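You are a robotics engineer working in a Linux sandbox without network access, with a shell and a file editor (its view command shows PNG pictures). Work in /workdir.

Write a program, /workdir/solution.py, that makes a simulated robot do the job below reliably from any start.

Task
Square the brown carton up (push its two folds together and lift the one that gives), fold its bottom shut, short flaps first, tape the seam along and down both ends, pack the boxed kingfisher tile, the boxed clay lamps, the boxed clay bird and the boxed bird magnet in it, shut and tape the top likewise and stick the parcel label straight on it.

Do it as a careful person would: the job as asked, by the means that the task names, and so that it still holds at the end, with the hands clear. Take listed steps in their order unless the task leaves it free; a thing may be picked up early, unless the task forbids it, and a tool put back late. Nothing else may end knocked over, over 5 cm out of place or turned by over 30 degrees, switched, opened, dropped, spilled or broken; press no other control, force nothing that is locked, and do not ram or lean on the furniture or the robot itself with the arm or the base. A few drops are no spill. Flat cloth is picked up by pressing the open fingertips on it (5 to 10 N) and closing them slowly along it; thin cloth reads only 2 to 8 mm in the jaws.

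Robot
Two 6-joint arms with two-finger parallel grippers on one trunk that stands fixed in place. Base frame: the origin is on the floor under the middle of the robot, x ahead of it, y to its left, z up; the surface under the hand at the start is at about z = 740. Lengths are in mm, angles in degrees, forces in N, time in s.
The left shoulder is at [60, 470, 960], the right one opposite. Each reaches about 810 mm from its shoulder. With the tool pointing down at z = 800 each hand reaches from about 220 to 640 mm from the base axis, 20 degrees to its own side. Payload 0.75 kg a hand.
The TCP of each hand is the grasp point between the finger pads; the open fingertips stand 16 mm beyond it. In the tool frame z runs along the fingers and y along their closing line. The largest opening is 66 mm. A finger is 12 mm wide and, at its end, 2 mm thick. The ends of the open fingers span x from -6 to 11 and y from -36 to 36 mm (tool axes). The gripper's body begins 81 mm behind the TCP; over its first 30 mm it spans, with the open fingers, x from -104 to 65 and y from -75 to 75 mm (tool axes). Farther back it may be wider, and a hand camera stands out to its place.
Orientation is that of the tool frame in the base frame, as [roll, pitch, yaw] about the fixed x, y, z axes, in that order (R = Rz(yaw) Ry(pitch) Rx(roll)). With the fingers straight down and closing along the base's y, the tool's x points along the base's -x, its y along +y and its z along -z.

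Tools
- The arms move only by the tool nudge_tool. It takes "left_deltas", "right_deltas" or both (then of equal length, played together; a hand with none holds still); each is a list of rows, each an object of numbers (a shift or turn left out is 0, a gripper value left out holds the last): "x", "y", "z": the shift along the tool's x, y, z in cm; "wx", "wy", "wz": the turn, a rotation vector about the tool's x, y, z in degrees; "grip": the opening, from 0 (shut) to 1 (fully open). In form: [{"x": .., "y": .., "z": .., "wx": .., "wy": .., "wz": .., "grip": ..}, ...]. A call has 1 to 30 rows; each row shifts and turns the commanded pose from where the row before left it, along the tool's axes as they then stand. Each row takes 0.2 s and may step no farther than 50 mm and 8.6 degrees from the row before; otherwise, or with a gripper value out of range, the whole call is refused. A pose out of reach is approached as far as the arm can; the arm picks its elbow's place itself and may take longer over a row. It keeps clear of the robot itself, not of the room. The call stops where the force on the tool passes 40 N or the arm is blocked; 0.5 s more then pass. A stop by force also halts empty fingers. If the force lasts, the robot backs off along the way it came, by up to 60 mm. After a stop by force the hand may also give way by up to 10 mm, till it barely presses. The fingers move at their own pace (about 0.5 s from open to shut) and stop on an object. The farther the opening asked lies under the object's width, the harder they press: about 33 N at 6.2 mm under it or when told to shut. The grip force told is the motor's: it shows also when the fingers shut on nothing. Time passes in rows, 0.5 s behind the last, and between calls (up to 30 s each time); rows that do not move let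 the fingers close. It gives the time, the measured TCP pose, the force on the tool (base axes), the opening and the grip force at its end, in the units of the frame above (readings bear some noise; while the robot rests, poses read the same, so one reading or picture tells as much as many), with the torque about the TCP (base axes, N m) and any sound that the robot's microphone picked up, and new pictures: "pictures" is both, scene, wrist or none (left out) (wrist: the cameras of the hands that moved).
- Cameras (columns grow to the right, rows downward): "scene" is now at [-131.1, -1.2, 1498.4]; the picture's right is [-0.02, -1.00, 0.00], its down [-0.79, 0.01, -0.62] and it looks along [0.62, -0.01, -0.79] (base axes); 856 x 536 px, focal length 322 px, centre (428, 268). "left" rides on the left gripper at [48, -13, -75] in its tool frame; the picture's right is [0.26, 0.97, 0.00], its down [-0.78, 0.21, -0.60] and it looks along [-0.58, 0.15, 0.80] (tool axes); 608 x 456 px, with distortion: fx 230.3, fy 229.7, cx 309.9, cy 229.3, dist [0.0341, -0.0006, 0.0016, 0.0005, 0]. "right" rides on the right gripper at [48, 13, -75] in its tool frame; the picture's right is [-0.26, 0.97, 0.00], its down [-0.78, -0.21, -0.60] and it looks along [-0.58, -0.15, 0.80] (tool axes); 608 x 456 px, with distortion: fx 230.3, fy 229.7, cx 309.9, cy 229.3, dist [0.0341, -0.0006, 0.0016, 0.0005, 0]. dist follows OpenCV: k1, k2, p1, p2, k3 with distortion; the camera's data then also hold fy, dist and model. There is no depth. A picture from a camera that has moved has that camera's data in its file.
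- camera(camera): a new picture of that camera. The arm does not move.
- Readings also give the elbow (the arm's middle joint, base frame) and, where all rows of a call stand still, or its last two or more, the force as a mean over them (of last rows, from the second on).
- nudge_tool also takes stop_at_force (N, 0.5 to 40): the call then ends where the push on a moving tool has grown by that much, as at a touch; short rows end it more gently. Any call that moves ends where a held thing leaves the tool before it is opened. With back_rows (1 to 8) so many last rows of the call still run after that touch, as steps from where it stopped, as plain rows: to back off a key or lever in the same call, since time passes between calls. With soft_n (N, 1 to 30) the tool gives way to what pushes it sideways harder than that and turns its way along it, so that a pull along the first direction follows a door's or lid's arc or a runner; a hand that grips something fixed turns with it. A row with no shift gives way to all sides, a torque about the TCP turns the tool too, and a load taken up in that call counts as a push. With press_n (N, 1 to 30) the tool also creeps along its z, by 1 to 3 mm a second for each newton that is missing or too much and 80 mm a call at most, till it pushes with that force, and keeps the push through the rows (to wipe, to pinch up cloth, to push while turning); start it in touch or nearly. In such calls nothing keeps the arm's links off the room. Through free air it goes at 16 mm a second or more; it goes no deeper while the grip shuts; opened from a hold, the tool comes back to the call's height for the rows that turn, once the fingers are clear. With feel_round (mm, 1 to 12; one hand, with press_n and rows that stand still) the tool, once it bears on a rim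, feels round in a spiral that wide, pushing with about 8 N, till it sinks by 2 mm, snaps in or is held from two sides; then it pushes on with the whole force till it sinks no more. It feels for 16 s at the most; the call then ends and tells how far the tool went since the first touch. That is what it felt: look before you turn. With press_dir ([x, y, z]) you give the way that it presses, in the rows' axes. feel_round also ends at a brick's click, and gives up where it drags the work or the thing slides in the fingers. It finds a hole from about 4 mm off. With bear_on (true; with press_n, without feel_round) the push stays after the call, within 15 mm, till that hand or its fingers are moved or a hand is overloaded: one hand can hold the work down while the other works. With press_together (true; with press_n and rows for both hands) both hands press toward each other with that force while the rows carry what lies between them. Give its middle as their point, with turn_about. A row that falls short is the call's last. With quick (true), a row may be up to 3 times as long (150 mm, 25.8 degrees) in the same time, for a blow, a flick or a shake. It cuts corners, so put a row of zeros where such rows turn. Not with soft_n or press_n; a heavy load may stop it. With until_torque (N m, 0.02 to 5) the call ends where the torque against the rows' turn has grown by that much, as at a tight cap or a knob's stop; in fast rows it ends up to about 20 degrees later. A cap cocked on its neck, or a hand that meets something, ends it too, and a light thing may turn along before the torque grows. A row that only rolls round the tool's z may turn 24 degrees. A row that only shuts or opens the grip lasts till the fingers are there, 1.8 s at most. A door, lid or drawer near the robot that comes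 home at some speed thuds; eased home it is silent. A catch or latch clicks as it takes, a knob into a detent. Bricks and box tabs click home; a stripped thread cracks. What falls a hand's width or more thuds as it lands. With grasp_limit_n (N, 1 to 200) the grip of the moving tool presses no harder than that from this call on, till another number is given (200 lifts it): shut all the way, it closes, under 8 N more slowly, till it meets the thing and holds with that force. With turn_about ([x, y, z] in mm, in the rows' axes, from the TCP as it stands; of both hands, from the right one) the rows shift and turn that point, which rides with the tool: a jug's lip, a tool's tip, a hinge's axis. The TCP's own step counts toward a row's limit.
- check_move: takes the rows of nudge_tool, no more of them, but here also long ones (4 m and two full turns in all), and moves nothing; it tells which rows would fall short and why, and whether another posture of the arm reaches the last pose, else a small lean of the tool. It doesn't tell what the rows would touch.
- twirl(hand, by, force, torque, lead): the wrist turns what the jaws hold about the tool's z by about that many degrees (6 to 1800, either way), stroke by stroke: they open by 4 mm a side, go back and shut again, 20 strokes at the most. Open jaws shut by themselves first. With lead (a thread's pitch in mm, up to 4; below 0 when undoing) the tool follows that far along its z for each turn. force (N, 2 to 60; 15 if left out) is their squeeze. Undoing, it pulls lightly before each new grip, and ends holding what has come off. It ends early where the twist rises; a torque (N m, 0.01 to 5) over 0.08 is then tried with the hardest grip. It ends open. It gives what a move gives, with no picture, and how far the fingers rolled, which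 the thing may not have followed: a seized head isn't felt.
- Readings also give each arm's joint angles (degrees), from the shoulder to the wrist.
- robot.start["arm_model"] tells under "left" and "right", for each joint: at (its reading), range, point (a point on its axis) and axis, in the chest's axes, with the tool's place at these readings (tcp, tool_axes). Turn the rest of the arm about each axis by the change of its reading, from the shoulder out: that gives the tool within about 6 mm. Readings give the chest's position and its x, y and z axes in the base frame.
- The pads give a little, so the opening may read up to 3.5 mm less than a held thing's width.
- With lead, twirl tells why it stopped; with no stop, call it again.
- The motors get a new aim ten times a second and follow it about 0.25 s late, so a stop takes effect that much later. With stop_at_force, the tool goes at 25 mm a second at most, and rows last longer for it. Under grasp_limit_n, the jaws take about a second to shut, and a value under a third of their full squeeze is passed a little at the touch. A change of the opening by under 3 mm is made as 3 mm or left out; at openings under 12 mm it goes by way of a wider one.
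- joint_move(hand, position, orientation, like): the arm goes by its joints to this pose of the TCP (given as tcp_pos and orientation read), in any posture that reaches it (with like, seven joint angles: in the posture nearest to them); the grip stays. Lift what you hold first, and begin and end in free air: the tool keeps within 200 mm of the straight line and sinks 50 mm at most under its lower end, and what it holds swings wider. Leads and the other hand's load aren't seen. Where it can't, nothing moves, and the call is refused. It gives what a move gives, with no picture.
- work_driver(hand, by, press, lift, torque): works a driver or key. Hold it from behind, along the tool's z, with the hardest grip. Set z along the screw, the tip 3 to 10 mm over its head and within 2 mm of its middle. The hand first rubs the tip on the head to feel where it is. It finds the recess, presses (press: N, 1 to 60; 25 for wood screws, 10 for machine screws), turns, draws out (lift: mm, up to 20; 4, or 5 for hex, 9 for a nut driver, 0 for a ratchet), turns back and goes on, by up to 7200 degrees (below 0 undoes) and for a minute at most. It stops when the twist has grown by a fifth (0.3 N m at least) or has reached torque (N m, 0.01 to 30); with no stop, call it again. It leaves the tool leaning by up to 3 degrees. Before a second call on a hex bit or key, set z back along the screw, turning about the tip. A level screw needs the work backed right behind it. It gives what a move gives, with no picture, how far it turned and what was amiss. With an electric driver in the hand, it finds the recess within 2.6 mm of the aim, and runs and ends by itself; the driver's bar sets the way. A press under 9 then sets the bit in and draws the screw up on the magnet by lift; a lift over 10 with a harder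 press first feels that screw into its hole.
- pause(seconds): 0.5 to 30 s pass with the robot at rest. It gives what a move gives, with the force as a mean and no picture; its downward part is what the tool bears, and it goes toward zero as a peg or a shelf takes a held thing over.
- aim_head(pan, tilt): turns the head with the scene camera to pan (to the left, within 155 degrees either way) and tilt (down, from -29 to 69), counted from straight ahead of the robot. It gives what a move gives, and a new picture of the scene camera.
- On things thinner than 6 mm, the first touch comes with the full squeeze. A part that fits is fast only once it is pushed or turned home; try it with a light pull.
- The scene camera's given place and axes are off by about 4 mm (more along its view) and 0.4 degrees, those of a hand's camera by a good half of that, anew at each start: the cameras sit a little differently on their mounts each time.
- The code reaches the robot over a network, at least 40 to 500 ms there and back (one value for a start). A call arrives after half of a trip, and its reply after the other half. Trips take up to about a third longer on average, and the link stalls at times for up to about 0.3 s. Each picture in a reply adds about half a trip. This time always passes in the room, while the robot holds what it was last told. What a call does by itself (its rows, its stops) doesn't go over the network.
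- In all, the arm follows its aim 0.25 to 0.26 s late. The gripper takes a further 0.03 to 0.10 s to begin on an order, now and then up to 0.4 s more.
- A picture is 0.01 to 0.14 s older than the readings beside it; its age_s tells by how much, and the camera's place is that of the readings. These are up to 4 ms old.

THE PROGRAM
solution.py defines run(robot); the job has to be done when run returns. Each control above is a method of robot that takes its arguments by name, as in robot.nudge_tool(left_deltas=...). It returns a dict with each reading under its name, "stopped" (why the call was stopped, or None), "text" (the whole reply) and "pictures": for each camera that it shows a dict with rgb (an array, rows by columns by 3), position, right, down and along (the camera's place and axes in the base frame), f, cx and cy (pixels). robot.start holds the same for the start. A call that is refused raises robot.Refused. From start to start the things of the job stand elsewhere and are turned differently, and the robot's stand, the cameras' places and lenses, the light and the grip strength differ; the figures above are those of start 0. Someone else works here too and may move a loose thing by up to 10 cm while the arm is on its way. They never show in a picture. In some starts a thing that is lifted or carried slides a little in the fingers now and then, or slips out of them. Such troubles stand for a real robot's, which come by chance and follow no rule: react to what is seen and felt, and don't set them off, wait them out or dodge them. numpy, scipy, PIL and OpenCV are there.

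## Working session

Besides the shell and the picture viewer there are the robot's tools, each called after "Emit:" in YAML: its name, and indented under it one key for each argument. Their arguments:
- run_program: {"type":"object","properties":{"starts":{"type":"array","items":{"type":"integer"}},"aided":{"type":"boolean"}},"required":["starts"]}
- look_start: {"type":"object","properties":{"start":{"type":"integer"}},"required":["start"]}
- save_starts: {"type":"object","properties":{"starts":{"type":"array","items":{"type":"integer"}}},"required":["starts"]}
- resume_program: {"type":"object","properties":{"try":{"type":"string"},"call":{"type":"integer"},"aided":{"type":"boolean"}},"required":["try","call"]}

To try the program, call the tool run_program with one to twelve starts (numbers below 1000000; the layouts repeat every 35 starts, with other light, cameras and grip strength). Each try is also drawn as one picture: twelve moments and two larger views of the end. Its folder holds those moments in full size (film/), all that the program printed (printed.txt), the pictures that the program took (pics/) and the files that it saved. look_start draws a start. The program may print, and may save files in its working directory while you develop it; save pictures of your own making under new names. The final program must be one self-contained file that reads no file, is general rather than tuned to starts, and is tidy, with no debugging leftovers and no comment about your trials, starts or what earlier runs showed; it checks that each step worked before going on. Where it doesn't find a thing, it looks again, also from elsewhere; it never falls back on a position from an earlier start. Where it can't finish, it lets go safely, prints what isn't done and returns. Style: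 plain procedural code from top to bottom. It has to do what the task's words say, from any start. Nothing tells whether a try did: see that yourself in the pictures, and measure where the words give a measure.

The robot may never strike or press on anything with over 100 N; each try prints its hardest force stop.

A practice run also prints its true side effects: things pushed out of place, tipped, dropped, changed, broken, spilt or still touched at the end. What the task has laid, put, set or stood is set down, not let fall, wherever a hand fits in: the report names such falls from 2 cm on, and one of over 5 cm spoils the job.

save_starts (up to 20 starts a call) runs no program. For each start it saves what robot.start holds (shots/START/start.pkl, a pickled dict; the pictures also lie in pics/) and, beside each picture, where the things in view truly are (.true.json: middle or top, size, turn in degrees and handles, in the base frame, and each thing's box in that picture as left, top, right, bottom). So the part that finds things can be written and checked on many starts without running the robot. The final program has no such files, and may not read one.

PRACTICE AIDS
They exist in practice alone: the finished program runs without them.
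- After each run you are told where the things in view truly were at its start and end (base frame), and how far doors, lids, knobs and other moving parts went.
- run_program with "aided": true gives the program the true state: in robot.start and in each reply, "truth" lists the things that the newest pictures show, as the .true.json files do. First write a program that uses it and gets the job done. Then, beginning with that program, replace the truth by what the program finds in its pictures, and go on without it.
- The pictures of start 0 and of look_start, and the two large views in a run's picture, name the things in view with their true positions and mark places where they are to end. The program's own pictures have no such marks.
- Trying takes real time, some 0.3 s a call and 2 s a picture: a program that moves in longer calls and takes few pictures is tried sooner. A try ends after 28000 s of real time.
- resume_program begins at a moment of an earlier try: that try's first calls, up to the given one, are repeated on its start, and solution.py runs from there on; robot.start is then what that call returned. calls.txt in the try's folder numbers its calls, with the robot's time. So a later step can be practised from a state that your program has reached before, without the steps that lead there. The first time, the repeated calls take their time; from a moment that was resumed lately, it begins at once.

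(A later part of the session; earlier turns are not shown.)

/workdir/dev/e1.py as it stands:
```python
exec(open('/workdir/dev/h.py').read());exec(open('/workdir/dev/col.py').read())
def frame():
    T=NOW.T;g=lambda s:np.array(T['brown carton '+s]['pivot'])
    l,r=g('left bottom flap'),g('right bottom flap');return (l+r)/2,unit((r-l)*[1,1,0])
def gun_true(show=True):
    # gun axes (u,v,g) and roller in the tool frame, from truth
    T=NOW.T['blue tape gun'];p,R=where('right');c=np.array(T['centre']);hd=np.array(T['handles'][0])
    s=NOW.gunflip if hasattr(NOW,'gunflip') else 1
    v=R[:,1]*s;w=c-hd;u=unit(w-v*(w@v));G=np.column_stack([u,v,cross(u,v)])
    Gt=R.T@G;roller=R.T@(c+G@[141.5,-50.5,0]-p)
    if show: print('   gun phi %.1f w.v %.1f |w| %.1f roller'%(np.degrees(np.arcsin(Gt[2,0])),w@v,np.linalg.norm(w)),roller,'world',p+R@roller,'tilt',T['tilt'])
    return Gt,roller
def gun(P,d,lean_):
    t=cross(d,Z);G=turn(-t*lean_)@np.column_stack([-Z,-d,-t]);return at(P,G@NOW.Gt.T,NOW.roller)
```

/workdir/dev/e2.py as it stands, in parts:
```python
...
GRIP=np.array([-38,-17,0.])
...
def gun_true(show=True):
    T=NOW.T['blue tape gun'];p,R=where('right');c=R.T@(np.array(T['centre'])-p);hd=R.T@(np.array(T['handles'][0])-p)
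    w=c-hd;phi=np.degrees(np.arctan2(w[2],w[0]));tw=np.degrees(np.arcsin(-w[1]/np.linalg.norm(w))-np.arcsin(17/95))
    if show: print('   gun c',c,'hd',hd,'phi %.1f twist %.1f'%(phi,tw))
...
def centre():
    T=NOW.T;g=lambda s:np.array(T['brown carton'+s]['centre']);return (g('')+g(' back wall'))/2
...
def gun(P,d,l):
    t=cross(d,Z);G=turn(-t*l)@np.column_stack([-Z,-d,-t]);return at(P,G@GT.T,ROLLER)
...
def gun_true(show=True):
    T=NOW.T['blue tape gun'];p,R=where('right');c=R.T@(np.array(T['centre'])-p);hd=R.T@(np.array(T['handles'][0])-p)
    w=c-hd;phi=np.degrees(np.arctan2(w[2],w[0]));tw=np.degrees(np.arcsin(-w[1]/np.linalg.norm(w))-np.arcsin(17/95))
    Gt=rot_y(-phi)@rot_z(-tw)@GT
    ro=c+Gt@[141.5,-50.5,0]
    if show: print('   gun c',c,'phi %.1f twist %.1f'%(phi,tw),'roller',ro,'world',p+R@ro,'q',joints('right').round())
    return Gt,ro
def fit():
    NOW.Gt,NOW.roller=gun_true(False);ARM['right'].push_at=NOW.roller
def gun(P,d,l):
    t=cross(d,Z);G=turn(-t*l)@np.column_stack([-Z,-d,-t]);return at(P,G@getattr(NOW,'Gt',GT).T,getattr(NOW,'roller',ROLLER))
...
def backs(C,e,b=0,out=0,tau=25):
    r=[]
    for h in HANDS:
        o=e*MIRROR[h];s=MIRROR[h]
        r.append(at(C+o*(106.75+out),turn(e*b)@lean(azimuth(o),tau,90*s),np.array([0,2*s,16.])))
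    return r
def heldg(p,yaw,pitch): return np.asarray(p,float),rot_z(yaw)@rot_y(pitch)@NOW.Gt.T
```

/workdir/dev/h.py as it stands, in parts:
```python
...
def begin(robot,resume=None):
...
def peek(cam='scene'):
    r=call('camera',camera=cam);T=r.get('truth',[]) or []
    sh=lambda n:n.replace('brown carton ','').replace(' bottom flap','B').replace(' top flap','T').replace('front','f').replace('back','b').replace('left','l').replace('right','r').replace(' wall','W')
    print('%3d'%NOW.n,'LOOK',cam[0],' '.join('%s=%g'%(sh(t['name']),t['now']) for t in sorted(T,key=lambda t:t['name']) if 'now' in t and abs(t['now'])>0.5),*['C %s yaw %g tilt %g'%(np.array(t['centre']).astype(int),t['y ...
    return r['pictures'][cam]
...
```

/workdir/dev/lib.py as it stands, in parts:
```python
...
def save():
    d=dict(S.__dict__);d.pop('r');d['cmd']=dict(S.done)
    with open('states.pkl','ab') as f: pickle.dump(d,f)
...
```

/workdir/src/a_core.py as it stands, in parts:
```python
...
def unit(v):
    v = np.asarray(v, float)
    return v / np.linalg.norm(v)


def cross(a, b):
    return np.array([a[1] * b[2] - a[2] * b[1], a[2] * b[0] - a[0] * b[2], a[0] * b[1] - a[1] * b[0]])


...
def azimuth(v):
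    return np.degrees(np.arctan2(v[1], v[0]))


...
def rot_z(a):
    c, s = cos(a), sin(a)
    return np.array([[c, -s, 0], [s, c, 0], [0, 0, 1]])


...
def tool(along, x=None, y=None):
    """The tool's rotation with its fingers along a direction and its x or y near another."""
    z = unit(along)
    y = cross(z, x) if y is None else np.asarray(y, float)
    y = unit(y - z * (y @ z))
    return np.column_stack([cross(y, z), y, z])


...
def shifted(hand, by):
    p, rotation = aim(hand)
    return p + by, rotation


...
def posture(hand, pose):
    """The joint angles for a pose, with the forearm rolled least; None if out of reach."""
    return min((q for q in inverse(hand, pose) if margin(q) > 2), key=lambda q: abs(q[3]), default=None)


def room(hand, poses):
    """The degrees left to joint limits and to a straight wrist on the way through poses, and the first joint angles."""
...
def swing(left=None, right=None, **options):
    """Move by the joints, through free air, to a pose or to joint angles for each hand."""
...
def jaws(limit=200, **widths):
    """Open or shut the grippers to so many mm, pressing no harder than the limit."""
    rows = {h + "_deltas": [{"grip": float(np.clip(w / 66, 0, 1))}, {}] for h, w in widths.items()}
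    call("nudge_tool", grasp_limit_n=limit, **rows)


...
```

View /workdir/tmp/a.png

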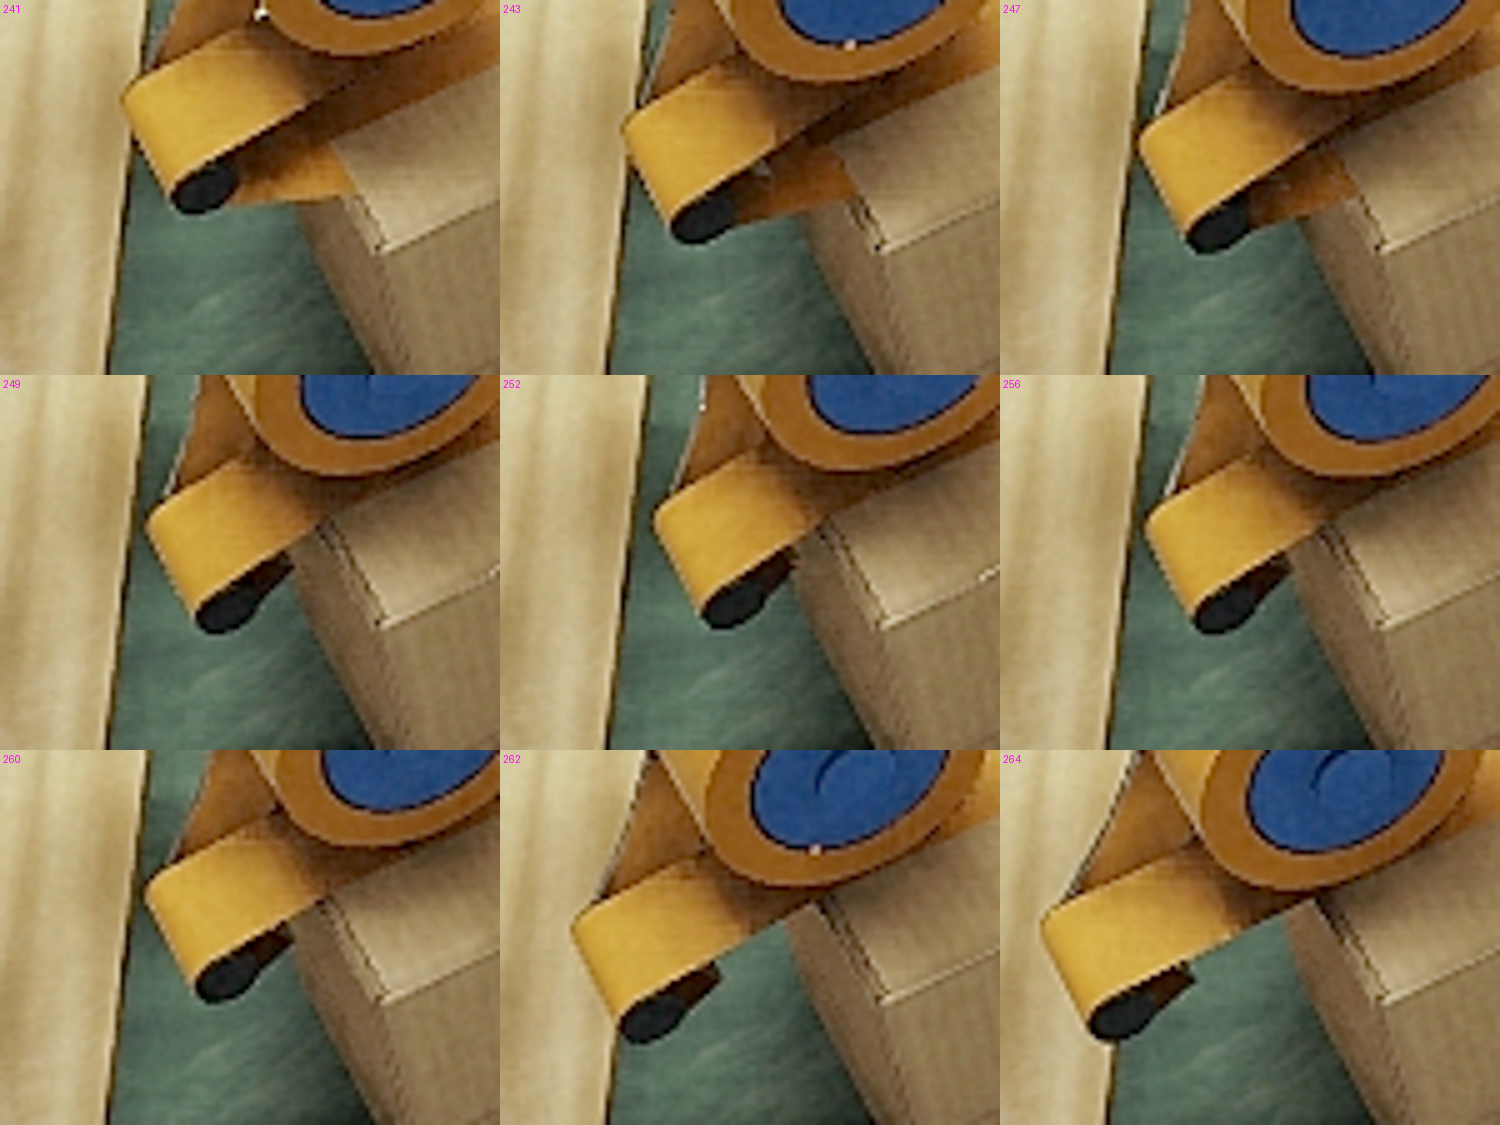

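```bash
cd /workdir
cat > solution.py <<'EOF'
exec(open('/workdir/dev/e2.py').read())
def view(h,target,az,tilt,dist,roll=0):
    # hand pose whose camera looks at target from azimuth az, tilt from vertical
    s=MIRROR[h];look=unit([-.58,-.15*s,.8]);dn=unit([-.78,-.21*s,-.6]);Cm=tool(look,y=dn)
    o=rot_z(az)@X;z=-o*sin(tilt)-Z*cos(tilt);Rc=tool(z,y=-o*cos(tilt)+Z*sin(tilt))@rot_z(roll)
    return at(target-z*dist,Rc@Cm.T,np.array([48,13*s,-75.]))
def run(robot):
    begin(robot,('053_start1',216));VERB[0]=False
    C,e=NOW.C,NOW.e;d=-e;T=C+Z*1.75;t=cross(d,Z);F=T-e*106.75
    go(right=[gun(F+d*70+Z*50,d,-35),gun(T+Z*70+e*30,d,-25)],push={'right':0*Z},speed=100)
    go(left=shifted('left',Z*40+t*10),push={'left':0*Z})
    peek();peek('left');fit()
    g=np.array([427,-245,772.])+rot_z(-2)@GRIP
    go(right=[heldg([430,-200,1070],-152,65),heldg([400,-230,1060],-80,50),heldg(g+Z*220,-10,40),heldg(g+Z*120,-2,0),heldg(g+Z*25,-2,0)],speed=150);peek();gun_true()
    ARM['right'].load=1.5
    go(right=heldg(g-Z*1,-2,0),speed=40);peek();gun_true()
    jaws(right=42);ARM['right'].load=0
    go(right=[shifted('right',Z*50-X*15),shifted('right',Z*160-X*30)]);peek();print(NOW.T['blue tape gun'])
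    ck('back')
    go(left=shifted('left',Z*60+Y*150))
    for h in HANDS:
        o=e*MIRROR[h];W=T+o*106.75-Z*25
        for tilt,roll in((60,0),(50,0),(60,30),(60,-30),(45,60),(45,-60)):
            P=view(h,W,azimuth(o),tilt,190,roll)
            if posture(h,P) is not None: break
        print(h,tilt,roll,P[0],posture(h,P));swing(**{h:P});peek(h)
    peek()
EOF
```

```text
(no output)
```

Emit:
resume_program:
  try: "runs/053_start1"
  call: 216
  aided: true

```text
start 1: the program ran to its end; ended at 388 s after 18 calls; force stops 0; side effects: none; picture: runs/054_start1/film.png
truly, at the start (base frame, mm): brown carton middle [426.0, 110.0, 742.0], turned -88.0 degrees; boxed kingfisher tile middle [507.0, 516.0, 765.0], turned 157.0 degrees; brown carton inside top [382.0, 109.0, 818.0], turned -88.0 degrees; boxed clay lamps middle [310.0, 370.0, 767.0], turned 96.0 degrees; boxed clay bird middle [347.0, 485.0, 770.0], turned -3.0 degrees; boxed bird magnet middle [396.0, 339.0, 763.0], turned 55.0 degrees; parcel label middle [429.0, -378.0, 827.0], turned -92.0 degrees; brown carton back bottom flap middle [343.0, -43.0, 751.0], turned to 0.0 degrees (shut 90.0, open 0.0); brown carton back wall middle [432.0, -40.0, 751.0], turned to 178.0 degrees (shut 90.0, open 0.0); brown carton front bottom flap middle [338.0, 107.0, 742.0], turned to 0.0 degrees (shut 90.0, open 0.0); brown carton left bottom flap middle [340.0, 137.0, 748.0], turned to 0.0 degrees (shut 90.0, open 0.0); brown carton left wall middle [425.0, 140.0, 748.0], turned to 2.0 degrees (shut 90.0, open 0.0); brown carton back top flap middle [521.0, -36.0, 751.0], turned to 0.0 degrees (shut 90.0, open 0.0); brown carton front top flap middle [515.0, 114.0, 742.0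], turned to 0.0 degrees (shut 90.0, open 0.0); brown carton left top flap middle [510.0, 144.0, 748.0], turned to 0.0 degrees (shut 90.0, open 0.0); order ware board middle [430.0, 384.0, 746.0], turned -88.0 degrees
truly, at the end (base frame, mm): brown carton middle [322.0, 5.0, 866.0], turned -63.0 degrees; boxed kingfisher tile middle [507.0, 516.0, 765.0], turned 157.0 degrees; brown carton inside top [391.0, 40.0, 911.0], turned -63.0 degrees; boxed clay lamps middle [310.0, 370.0, 767.0], turned 96.0 degrees; boxed clay bird middle [347.0, 486.0, 770.0], turned -3.0 degrees; boxed bird magnet middle [396.0, 339.0, 763.0], turned 55.0 degrees; parcel label middle [429.0, -378.0, 827.0], turned -92.0 degrees; brown carton left wall middle [343.0, 135.0, 866.0], turned to 89.2 degrees (shut 90.0, open 0.0); brown carton right wall middle [440.0, -56.0, 866.0], turned to 89.2 degrees (shut 90.0, open 0.0); brown carton left bottom flap middle [360.0, 100.0, 913.0], turned to 90.0 degrees (shut 90.0, open 0.0); brown carton right bottom flap middle [423.0, -22.0, 913.0], turned to 90.0 degrees (shut 90.0, open 0.0); brown carton left top flap middle [343.0, 135.0, 782.0], turned to -0.0 degrees (shut 90.0, open 0.0); brown carton right top flap middle [440.0, -56.0, 782.0], turned to 0.0 degrees (shut 90.0, open 0.0); blue tape gun middle [429.0, -247.0, 781.0], turned -3.0 degrees; brown carton front bottom flap middle [356.0, 23.0, 917.0], turned to 90.3 degrees (shut 90.0, open 0.0); brown carton back bottom flap middle [426.0, 56.0, 917.0], turned to 90.3 degrees (shut 90.0, open 0.0)
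truly, parts that move: brown carton back bottom flap turns from 90 (shut) to 0 (open) degrees: 0 at the start, 0 to 90.3 on the way, 90.3 at the end; brown carton back wall turns from 90 (shut) to 0 (open) degrees: 178 at the start, 90.8 to 178 on the way, 90.8 at the end; brown carton front bottom flap turns from 90 (shut) to 0 (open) degrees: 0 at the start, 0 to 90.3 on the way, 90.3 at the end; brown carton left bottom flap turns from 90 (shut) to 0 (open) degrees: 0 at the start, 0 to 90 on the way, 90 at the end; brown carton left wall turns from 90 (shut) to 0 (open) degrees: 2 at the start, 2 to 89.2 on the way, 89.2 at the end; brown carton back top flap turns from 90 (shut) to 0 (open) degrees: 0 at the start, 0 to 0 on the way, 0 at the end; brown carton front top flap turns from 90 (shut) to 0 (open) degrees: 0 at the start, 0 to 0 on the way, 0 at the end; brown carton left top flap turns from 90 (shut) to 0 (open) degrees: 0 at the start, 0 to 0 on the way, -0 at the end
219 LOOK s bB=90.3 bW=90.8 fB=90.3 lB=90 lW=89.2 rB=90 rW=89.2 C [322   5 866] yaw -63 tilt 90
220 LOOK l bB=90.3 bW=90.8 fB=90.3 lB=90 lW=89.2 rB=90 rW=89.2 C [322   5 866] yaw -63 tilt 90
223 LOOK s bB=90.3 bW=90.8 fB=90.3 lB=90 lW=89.2 rB=90 C [322   5 866] yaw -63 tilt 90
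   gun c [ 34.3 -17.4  22.8] phi 49.0 twist 0.3 roller [127.3  32.5 129.7] world [ 566.8 -301.   806.6] q [  51.   24.  136. -109.   40.  -25.]
225 LOOK s bB=90.3 bW=90.8 fB=90.3 lB=90 lW=89.2 rB=90 C [322   5 866] yaw -63 tilt 90
   gun c [ 34.2 -16.7  24.1] phi 49.5 twist -0.7 roller [125.7  35.6 131.1] world [ 567.6 -305.1  781. ] q [  51.   30.  135. -115.   42.  -18.]
226 jaws {'right': (41.8, 0.1)}
228 LOOK s bB=90.3 bW=90.8 fB=90.3 lB=90 lW=89.2 rB=90 rW=89.2 C [322   5 866] yaw -63 tilt 90
{'name': 'blue tape gun', 'centre': [429.0, -247.0, 781.0], 'size': [307.0, 125.0, 58.0], 'yaw': -3.0, 'tilt': 0, 'foot_top_z': [752.0, 810.0], 'handles': [[335.0, -259.0, 781.0]]}
== CK 228 back t 377.9
left 60 0 [303.3 213.6 939.4] [ 42.1  -8.5 126.8  12.2  40.4 -43.6]
231 LOOK l bB=90.3 bW=90.8 fB=90.3 lB=90 lW=89.2 C [322   5 866] yaw -63 tilt 90
right 60 0 [ 480.8 -136.   939.4] [  30.    37.2   60.4   23.4   81.5 -105. ]
233 LOOK r bB=90.3 fB=90.3 lB=90 lW=89.2 rB=90 rW=89.2 C [322   5 866] yaw -63 tilt 90
234 LOOK s bB=90.3 fB=90.3 lB=90 lW=89.2 rB=90 rW=89.2 C [322   5 866] yaw -63 tilt 90
```

```bash
cd /workdir && python3 - <<'EOF'
from PIL import Image
import glob
g=lambda c:sorted(glob.glob('/workdir/runs/054_start1/pics/*%s.png'%c))
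W=Image.new('RGB',(1216,912))
W.paste(Image.open(g('left')[-1]),(0,0));W.paste(Image.open(g('right')[-1]),(608,0))
W.paste(Image.open(g('scene')[-1]).crop((280,200,584,428)).resize((608,456),Image.BICUBIC),(0,456));W.paste(Image.open(g('left')[-2]),(608,456))
W.save('/workdir/tmp/a.png')
EOF
```

```text
(no output)
```

View /workdir/tmp/a.png

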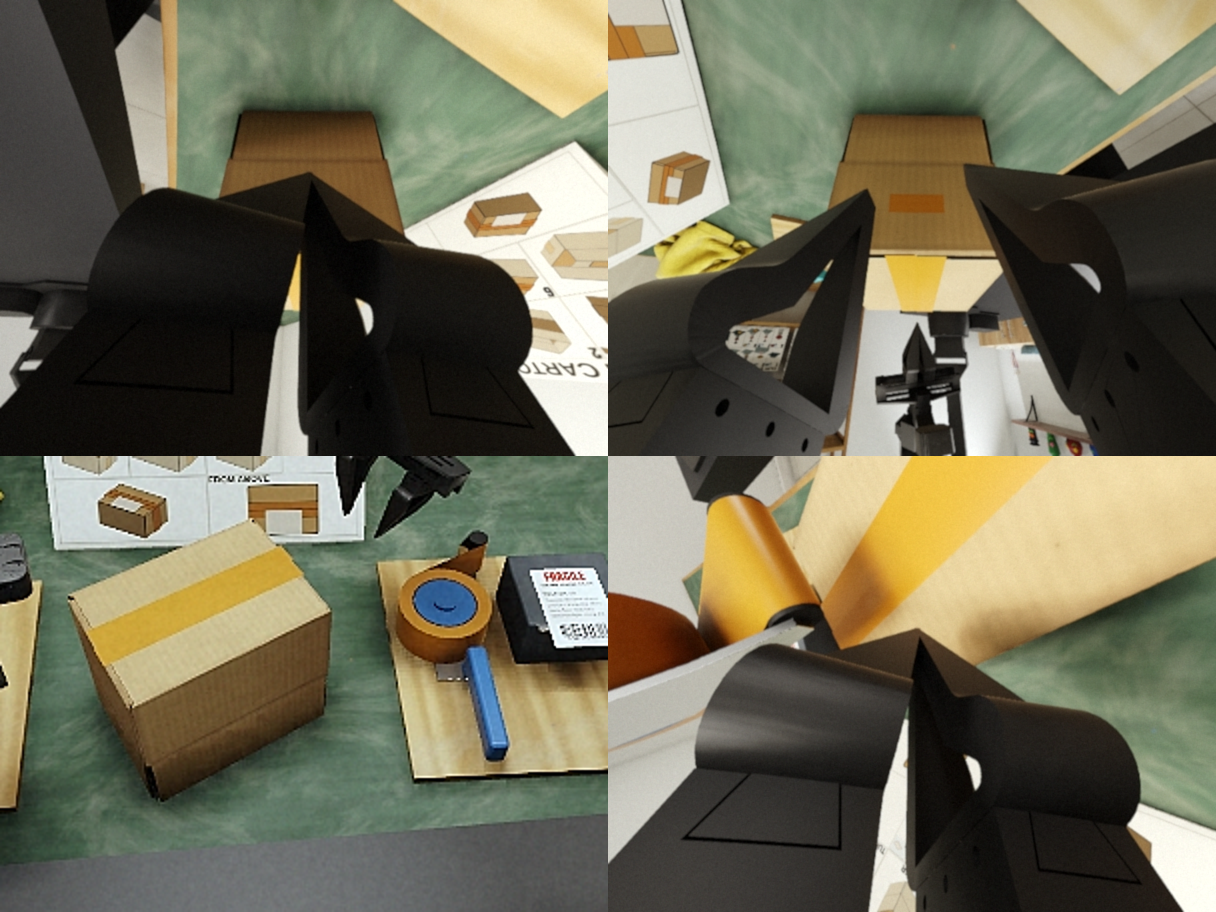

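```bash
cd /workdir && python3 - <<'EOF'
import re
s=open('/workdir/solution.py').read()
v=s[s.index('def view'):s.index('def run')]
open('/workdir/dev/e2.py','a').write(v)
EOF
cat > solution.py <<'EOF'
exec(open('/workdir/dev/e2.py').read())
def run(robot):
    begin(robot,('054_start1',234));VERB[0]=False
    C,e=NOW.C,NOW.e;d=-e;T=C+Z*1.75
    jaws(left=66,right=66)
    for tilt,dist,da in((60,135,0),(65,140,35)):
      for h in HANDS:
        o=e*MIRROR[h];W=T+o*106.75-Z*25
        P=view(h,W,azimuth(o)-da*MIRROR[h],tilt,dist,0)
        if posture(h,P) is None: continue
        swing(**{h:P});peek(h)
EOF
```

```text
(no output)
```

Emit:
resume_program:
  try: "runs/054_start1"
  call: 234
  aided: true

```text
start 1: the program ran to its end; ended at 399 s after 9 calls; force stops 0; side effects: none; picture: runs/055_start1/film.png
truly, at the start (base frame, mm): brown carton middle [426.0, 110.0, 742.0], turned -88.0 degrees; boxed kingfisher tile middle [507.0, 516.0, 765.0], turned 157.0 degrees; brown carton inside top [382.0, 109.0, 818.0], turned -88.0 degrees; boxed clay lamps middle [310.0, 370.0, 767.0], turned 96.0 degrees; boxed clay bird middle [347.0, 485.0, 770.0], turned -3.0 degrees; boxed bird magnet middle [396.0, 339.0, 763.0], turned 55.0 degrees; parcel label middle [429.0, -378.0, 827.0], turned -92.0 degrees; brown carton back bottom flap middle [343.0, -43.0, 751.0], turned to 0.0 degrees (shut 90.0, open 0.0); brown carton back wall middle [432.0, -40.0, 751.0], turned to 178.0 degrees (shut 90.0, open 0.0); brown carton front bottom flap middle [338.0, 107.0, 742.0], turned to 0.0 degrees (shut 90.0, open 0.0); brown carton left bottom flap middle [340.0, 137.0, 748.0], turned to 0.0 degrees (shut 90.0, open 0.0); brown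 carton left wall middle [425.0, 140.0, 748.0], turned to 2.0 degrees (shut 90.0, open 0.0); brown carton back top flap middle [521.0, -36.0, 751.0], turned to 0.0 degrees (shut 90.0, open 0.0); brown carton front top flap middle [515.0, 114.0, 742.0], turned to 0.0 degrees (shut 90.0, open 0.0); brown carton left top flap middle [510.0, 144.0, 748.0], turned to 0.0 degrees (shut 90.0, open 0.0); order ware board middle [430.0, 384.0, 746.0], turned -88.0 degrees
truly, at the end (base frame, mm): brown carton middle [322.0, 5.0, 866.0], turned -63.0 degrees; boxed kingfisher tile middle [507.0, 516.0, 765.0], turned 157.0 degrees; brown carton inside top [391.0, 40.0, 911.0], turned -63.0 degrees; boxed clay lamps middle [310.0, 370.0, 767.0], turned 96.0 degrees; boxed clay bird middle [347.0, 486.0, 770.0], turned -3.0 degrees; boxed bird magnet middle [396.0, 339.0, 763.0], turned 55.0 degrees; parcel label middle [429.0, -378.0, 827.0], turned -92.0 degrees; brown carton right wall middle [440.0, -56.0, 866.0], turned to 89.2 degrees (shut 90.0, open 0.0); brown carton left wall middle [343.0, 135.0, 866.0], turned to 89.2 degrees (shut 90.0, open 0.0); brown carton right bottom flap middle [423.0, -22.0, 913.0], turned to 90.0 degrees (shut 90.0, open 0.0); brown carton left bottom flap middle [360.0, 100.0, 913.0], turned to 90.0 degrees (shut 90.0, open 0.0); brown carton right top flap middle [440.0, -56.0, 782.0], turned to 0.0 degrees (shut 90.0, open 0.0); brown carton left top flap middle [343.0, 135.0, 782.0], turned to -0.0 degrees (shut 90.0, open 0.0); brown carton front bottom flap middle [356.0, 23.0, 917.0], turned to 90.3 degrees (shut 90.0, open 0.0); brown carton back bottom flap middle [426.0, 56.0, 917.0], turned to 90.3 degrees (shut 90.0, open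 0.0); brown carton back wall middle [460.0, 74.0, 866.0], turned to 90.8 degrees (shut 90.0, open 0.0)
truly, parts that move: brown carton back bottom flap turns from 90 (shut) to 0 (open) degrees: 0 at the start, 0 to 90.3 on the way, 90.3 at the end; brown carton back wall turns from 90 (shut) to 0 (open) degrees: 178 at the start, 90.8 to 178 on the way, 90.8 at the end; brown carton front bottom flap turns from 90 (shut) to 0 (open) degrees: 0 at the start, 0 to 90.3 on the way, 90.3 at the end; brown carton left bottom flap turns from 90 (shut) to 0 (open) degrees: 0 at the start, 0 to 90 on the way, 90 at the end; brown carton left wall turns from 90 (shut) to 0 (open) degrees: 2 at the start, 2 to 89.2 on the way, 89.2 at the end; brown carton back top flap turns from 90 (shut) to 0 (open) degrees: 0 at the start, 0 to 0 on the way, 0 at the end; brown carton front top flap turns from 90 (shut) to 0 (open) degrees: 0 at the start, 0 to 0 on the way, 0 at the end; brown carton left top flap turns from 90 (shut) to 0 (open) degrees: 0 at the start, 0 to 0 on the way, -0 at the end
235 jaws {'left': (65.8, 0.0), 'right': (65.8, 0.0)}
237 LOOK l bB=90.3 bW=90.8 fB=90.3 lB=90 lW=89.2 rB=90 rW=89.2 C [322   5 866] yaw -63 tilt 90
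239 LOOK r bB=90.3 bW=90.8 fB=90.3 lB=90 lW=89.2 rB=90 rW=89.2 C [322   5 866] yaw -63 tilt 90
241 LOOK l bB=90.3 bW=90.8 fB=90.3 lB=90 lW=89.2 rB=90 rW=89.2 C [322   5 866] yaw -63 tilt 90
243 LOOK r bB=90.3 bW=90.8 fB=90.3 lB=90 lW=89.2 rB=90 rW=89.2 C [322   5 866] yaw -63 tilt 90
```

```bash
cd /workdir && python3 - <<'EOF'
from PIL import Image
import glob
g=lambda c:sorted(glob.glob('/workdir/runs/055_start1/pics/*%s.png'%c))
W=Image.new('RGB',(1216,912))
for i,f in enumerate(g('left')[-2:]+g('right')[-2:]): W.paste(Image.open(f).crop((158,114,462,342)).resize((608,456),Image.BICUBIC),(i%2*608,i//2*456))
W.save('/workdir/tmp/a.png')
EOF
```

```text
(no output)
```

View /workdir/tmp/a.png

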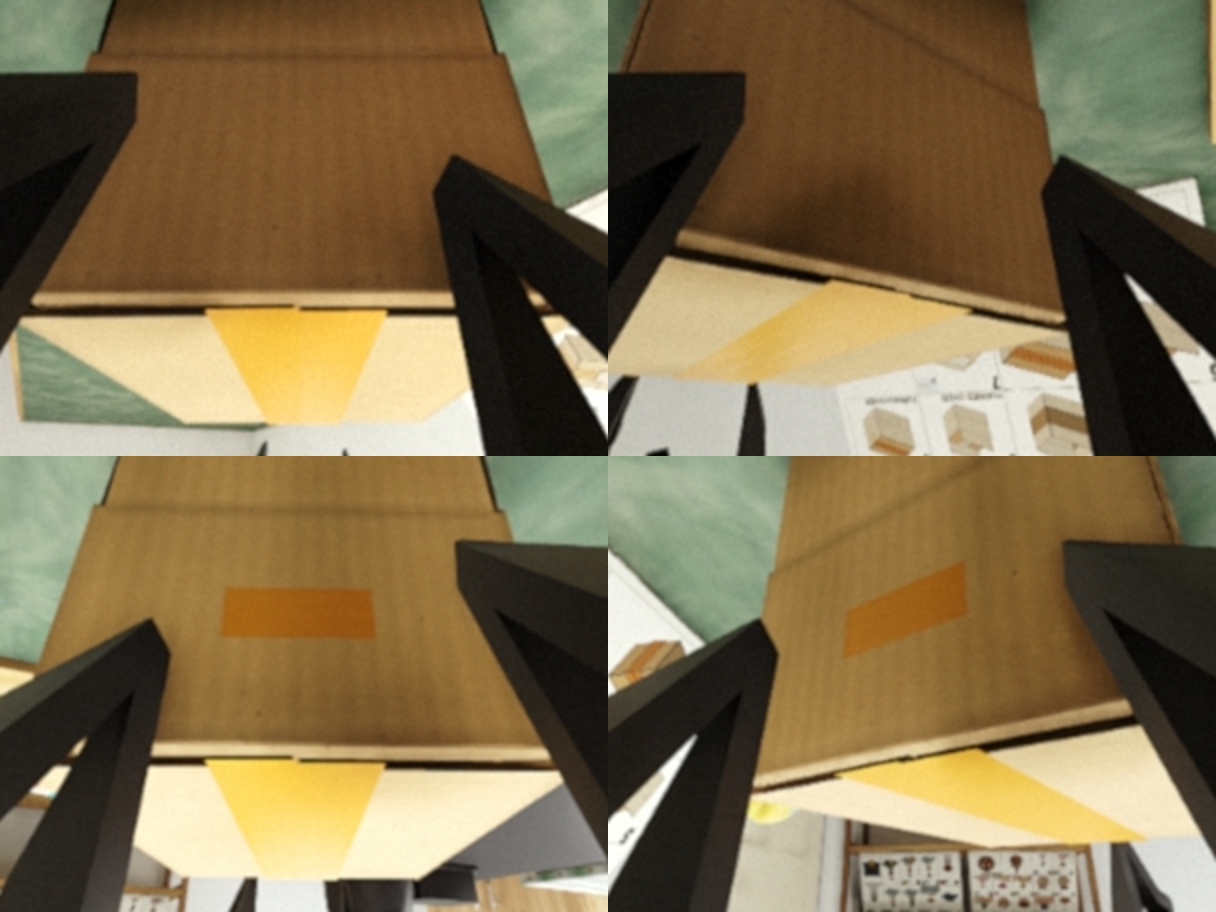

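```bash
cd /workdir
cat > solution.py <<'EOF'
exec(open('/workdir/dev/e2.py').read())
def run(robot):
    begin(robot,('055_start1',239));VERB[0]=False
    C,e=frame();T=C+Z*5.75;m=cross(Z,e)
    for h in HANDS: ARM[h].push_at=np.array([0,2*MIRROR[h],16.])
    go(*[shifted(h,Z*60) for h in HANDS],grip={'left':0,'right':0})
    swing(*backs(T+Z*30,e,0,40));go(*backs(T-Z*8,e,0,10))
    P={'left':e*10,'right':-e*10};O={'left':0*Z,'right':0*Z}
    go(*backs(T-Z*8,e),speed=40,push=P,rest=4);go(*backs(T-Z*55,e),speed=30);peek()
    go(*backs(T-Z*55,e,0,15),push=O);go(*backs(T+Z*40,e,0,50),grip={'left':66,'right':66})
    swing(*[view(h,T+e*MIRROR[h]*106.75-Z*25,azimuth(e*MIRROR[h]),60,150,0) for h in HANDS]);peek('left');peek('right')
    go(*[shifted(h,Z*60) for h in HANDS],grip={'left':0,'right':0})
    ck('rubbed')
    C,e=frame();m=cross(Z,e)
    for k,(z0,z1,dx) in enumerate(((740+76+50.5-11,740+77,0),(740+77,740+53+11,0))):
        if k==0: G=np.r_[C[:2],z0]
        for sg in(1,-1):
            print(sg,[room(h,[backs(G+Z*70,e,-45*sg,40)[i],backs(G,e,-45*sg)[i],backs(G+Z*40,e,0)[i],backs(np.r_[G[:2],z1],e,45*sg)[i]])[0] for i,h in enumerate(HANDS)])
        sg=1
        q=[room(h,[backs(G+Z*60,e,-45*sg,40)[i],backs(G,e,-45*sg)[i],backs(G+Z*40,e,0)[i],backs(np.r_[G[:2],z1],e,45*sg)[i]])[1] for i,h in enumerate(HANDS)]
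        swing(*q);go(*backs(G,e,-45*sg,12));go(*backs(G,e,-45*sg),speed=40,push=P)
        R=[backs(np.r_[G[:2],z],e,b*sg) for z,b in((z0+15,-45),(875,-22),(875,0),(865,22),(z1+15,45),(z1,45))]
        go([r[0] for r in R],[r[1] for r in R],speed=100);peek();print(centre())
        G=np.r_[G[:2],z1]
        go(*backs(G,e,45*sg,15),push=O,speed=60);go(*backs(G+Z*50,e,45*sg,40));peek();print(centre())
        ck('turned')
EOF
```

```text
(no output)
```

Emit:
resume_program:
  try: "runs/055_start1"
  call: 239
  aided: true

```text
start 1: the program crashed; ended at 420 s after 15 calls; force stops 2, the hardest at 56 N; side effects: none; picture: runs/056_start1/film.png
truly, at the start (base frame, mm): brown carton middle [426.0, 110.0, 742.0], turned -88.0 degrees; boxed kingfisher tile middle [507.0, 516.0, 765.0], turned 157.0 degrees; brown carton inside top [382.0, 109.0, 818.0], turned -88.0 degrees; boxed clay lamps middle [310.0, 370.0, 767.0], turned 96.0 degrees; boxed clay bird middle [347.0, 485.0, 770.0], turned -3.0 degrees; boxed bird magnet middle [396.0, 339.0, 763.0], turned 55.0 degrees; parcel label middle [429.0, -378.0, 827.0], turned -92.0 degrees; brown carton back bottom flap middle [343.0, -43.0, 751.0], turned to 0.0 degrees (shut 90.0, open 0.0); brown carton back wall middle [432.0, -40.0, 751.0], turned to 178.0 degrees (shut 90.0, open 0.0); brown carton front bottom flap middle [338.0, 107.0, 742.0], turned to 0.0 degrees (shut 90.0, open 0.0); brown carton left bottom flap middle [340.0, 137.0, 748.0], turned to 0.0 degrees (shut 90.0, open 0.0); brown carton left wall middle [425.0, 140.0, 748.0], turned to 2.0 degrees (shut 90.0, open 0.0); brown carton back top flap middle [521.0, -36.0, 751.0], turned to 0.0 degrees (shut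 90.0, open 0.0); brown carton front top flap middle [515.0, 114.0, 742.0], turned to 0.0 degrees (shut 90.0, open 0.0); brown carton left top flap middle [510.0, 144.0, 748.0], turned to 0.0 degrees (shut 90.0, open 0.0); order ware board middle [430.0, 384.0, 746.0], turned -88.0 degrees
truly, at the end (base frame, mm): brown carton middle [297.0, 27.0, 866.0], turned -63.0 degrees; boxed kingfisher tile middle [507.0, 516.0, 765.0], turned 157.0 degrees; brown carton inside top [366.0, 62.0, 911.0], turned -63.0 degrees; boxed clay lamps middle [310.0, 370.0, 767.0], turned 96.0 degrees; boxed clay bird middle [347.0, 486.0, 770.0], turned -3.0 degrees; boxed bird magnet middle [396.0, 339.0, 763.0], turned 55.0 degrees; parcel label middle [429.0, -378.0, 827.0], turned -92.0 degrees; brown carton left wall middle [315.0, 160.0, 866.0], turned to 92.6 degrees (shut 90.0, open 0.0); brown carton left bottom flap middle [333.0, 129.0, 900.0], turned to 109.8 degrees (shut 90.0, open 0.0); brown carton right wall middle [413.0, -30.0, 866.0], turned to 92.6 degrees (shut 90.0, open 0.0); brown carton right bottom flap middle [395.0, 2.0, 902.0], turned to 107.8 degrees (shut 90.0, open 0.0); brown carton left top flap middle [315.0, 160.0, 782.0], turned to -0.1 degrees (shut 90.0, open 0.0); brown carton back bottom flap middle [397.0, 86.0, 917.0], turned to 90.3 degrees (shut 90.0, open 0.0); brown carton front bottom flap middle [331.0, 44.0, 919.0], turned to 86.9 degrees (shut 90.0, open 0.0); brown carton back wall middle [431.0, 103.0, 866.0], turned to 87.4 degrees (shut 90.0, open 0.0); brown carton right top flap middle [413.0, -30.0, 782.0], turned to 0.1 degrees (shut 90.0, open 0.0)
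truly, parts that move: brown carton back bottom flap turns from 90 (shut) to 0 (open) degrees: 0 at the start, 0 to 90.3 on the way, 90.3 at the end; brown carton back wall turns from 90 (shut) to 0 (open) degrees: 178 at the start, 87.3 to 178 on the way, 87.4 at the end; brown carton front bottom flap turns from 90 (shut) to 0 (open) degrees: 0 at the start, 0 to 91.9 on the way, 86.9 at the end; brown carton left bottom flap turns from 90 (shut) to 0 (open) degrees: 0 at the start, 0 to 122.4 on the way, 109.8 at the end; brown carton left wall turns from 90 (shut) to 0 (open) degrees: 2 at the start, 2 to 92.6 on the way, 92.6 at the end; brown carton back top flap turns from 90 (shut) to 0 (open) degrees: 0 at the start, 0 to 0 on the way, 0 at the end; brown carton front top flap turns from 90 (shut) to 0 (open) degrees: 0 at the start, 0 to 0 on the way, 0 at the end; brown carton left top flap turns from 90 (shut) to 0 (open) degrees: 0 at the start, -0.1 to 0 on the way, -0.1 at the end
244 STOPPED stopped in row 5 (left hand): the force on the tool passed its limit at 54 N (the readings are from after the stop); the commanded pose is now the mea
245 LOOK s bB=90.3 bW=90.8 fB=90.7 lB=106.6 lW=89.2 rB=101.1 rW=89.2 C [325  11 866] yaw -63 tilt 90
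246 STOPPED stopped in row 4 (left hand): the force on the tool passed its limit at 56 N (the readings are from after the stop); the commanded pose is now the mea
251 LOOK l bB=90.3 bW=87.4 fB=86.9 lB=110.2 lW=92.6 rB=107.8 rW=92.6 C [306  30 866] yaw -63 tilt 90
252 LOOK r bB=90.3 bW=87.4 fB=86.9 lB=110.2 lW=92.6 rB=107.8 rW=92.6 C [306  30 866] yaw -63 tilt 90
== CK 253 rubbed t 415.1
1 [np.float64(9.950911727599882), -99]
-1 [np.float64(20.322800537742467), -99]
Traceback (most recent call last):
  File "solution.py", line 21, in run
    swing(*q);go(*backs(G,e,-45*sg,12));go(*backs(G,e,-45*sg),speed=40,push=P)
              ~~^^^^^^^^^^^^^^^^^^^^^^^
  File "/workdir/src/a_core.py", line 269, in go
    raise Failed("a pose is out of reach")
<run_path>.Failed: a pose is out of reach
```

```bash
cd /workdir && cut -c1-170 runs/056_start1/printed.txt; python3 - <<'EOF'
from PIL import Image
import glob
g=lambda c:sorted(glob.glob('/workdir/runs/056_start1/pics/*%s.png'%c))
W=Image.new('RGB',(1368,684))
for i,f in enumerate(g('left')[-1:]+g('right')[-1:]): W.paste(Image.open(f).crop((158,114,462,342)).resize((456,342),Image.BICUBIC),(0,i*342))
for i,f in enumerate(g('scene')[-4:]): W.paste(Image.open(f).crop((220,130,600,415)).resize((456,342),Image.BICUBIC),(456+i%2*456,i//2*342))
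W.save('/workdir/tmp/a.png')
EOF
```

```text
244 STOPPED stopped in row 5 (left hand): the force on the tool passed its limit at 54 N (the readings are from after the stop); the commanded pose is now the mea
245 LOOK s bB=90.3 bW=90.8 fB=90.7 lB=106.6 lW=89.2 rB=101.1 rW=89.2 C [325  11 866] yaw -63 tilt 90
246 STOPPED stopped in row 4 (left hand): the force on the tool passed its limit at 56 N (the readings are from after the stop); the commanded pose is now the mea
251 LOOK l bB=90.3 bW=87.4 fB=86.9 lB=110.2 lW=92.6 rB=107.8 rW=92.6 C [306  30 866] yaw -63 tilt 90
252 LOOK r bB=90.3 bW=87.4 fB=86.9 lB=110.2 lW=92.6 rB=107.8 rW=92.6 C [306  30 866] yaw -63 tilt 90
== CK 253 rubbed t 415.1
1 [np.float64(9.950911727599882), -99]
-1 [np.float64(20.322800537742467), -99]
Traceback (most recent call last):
  File "solution.py", line 21, in run
    swing(*q);go(*backs(G,e,-45*sg,12));go(*backs(G,e,-45*sg),speed=40,push=P)
              ~~^^^^^^^^^^^^^^^^^^^^^^^
  File "/workdir/src/a_core.py", line 269, in go
    raise Failed("a pose is out of reach")
<run_path>.Failed: a pose is out of reach
```

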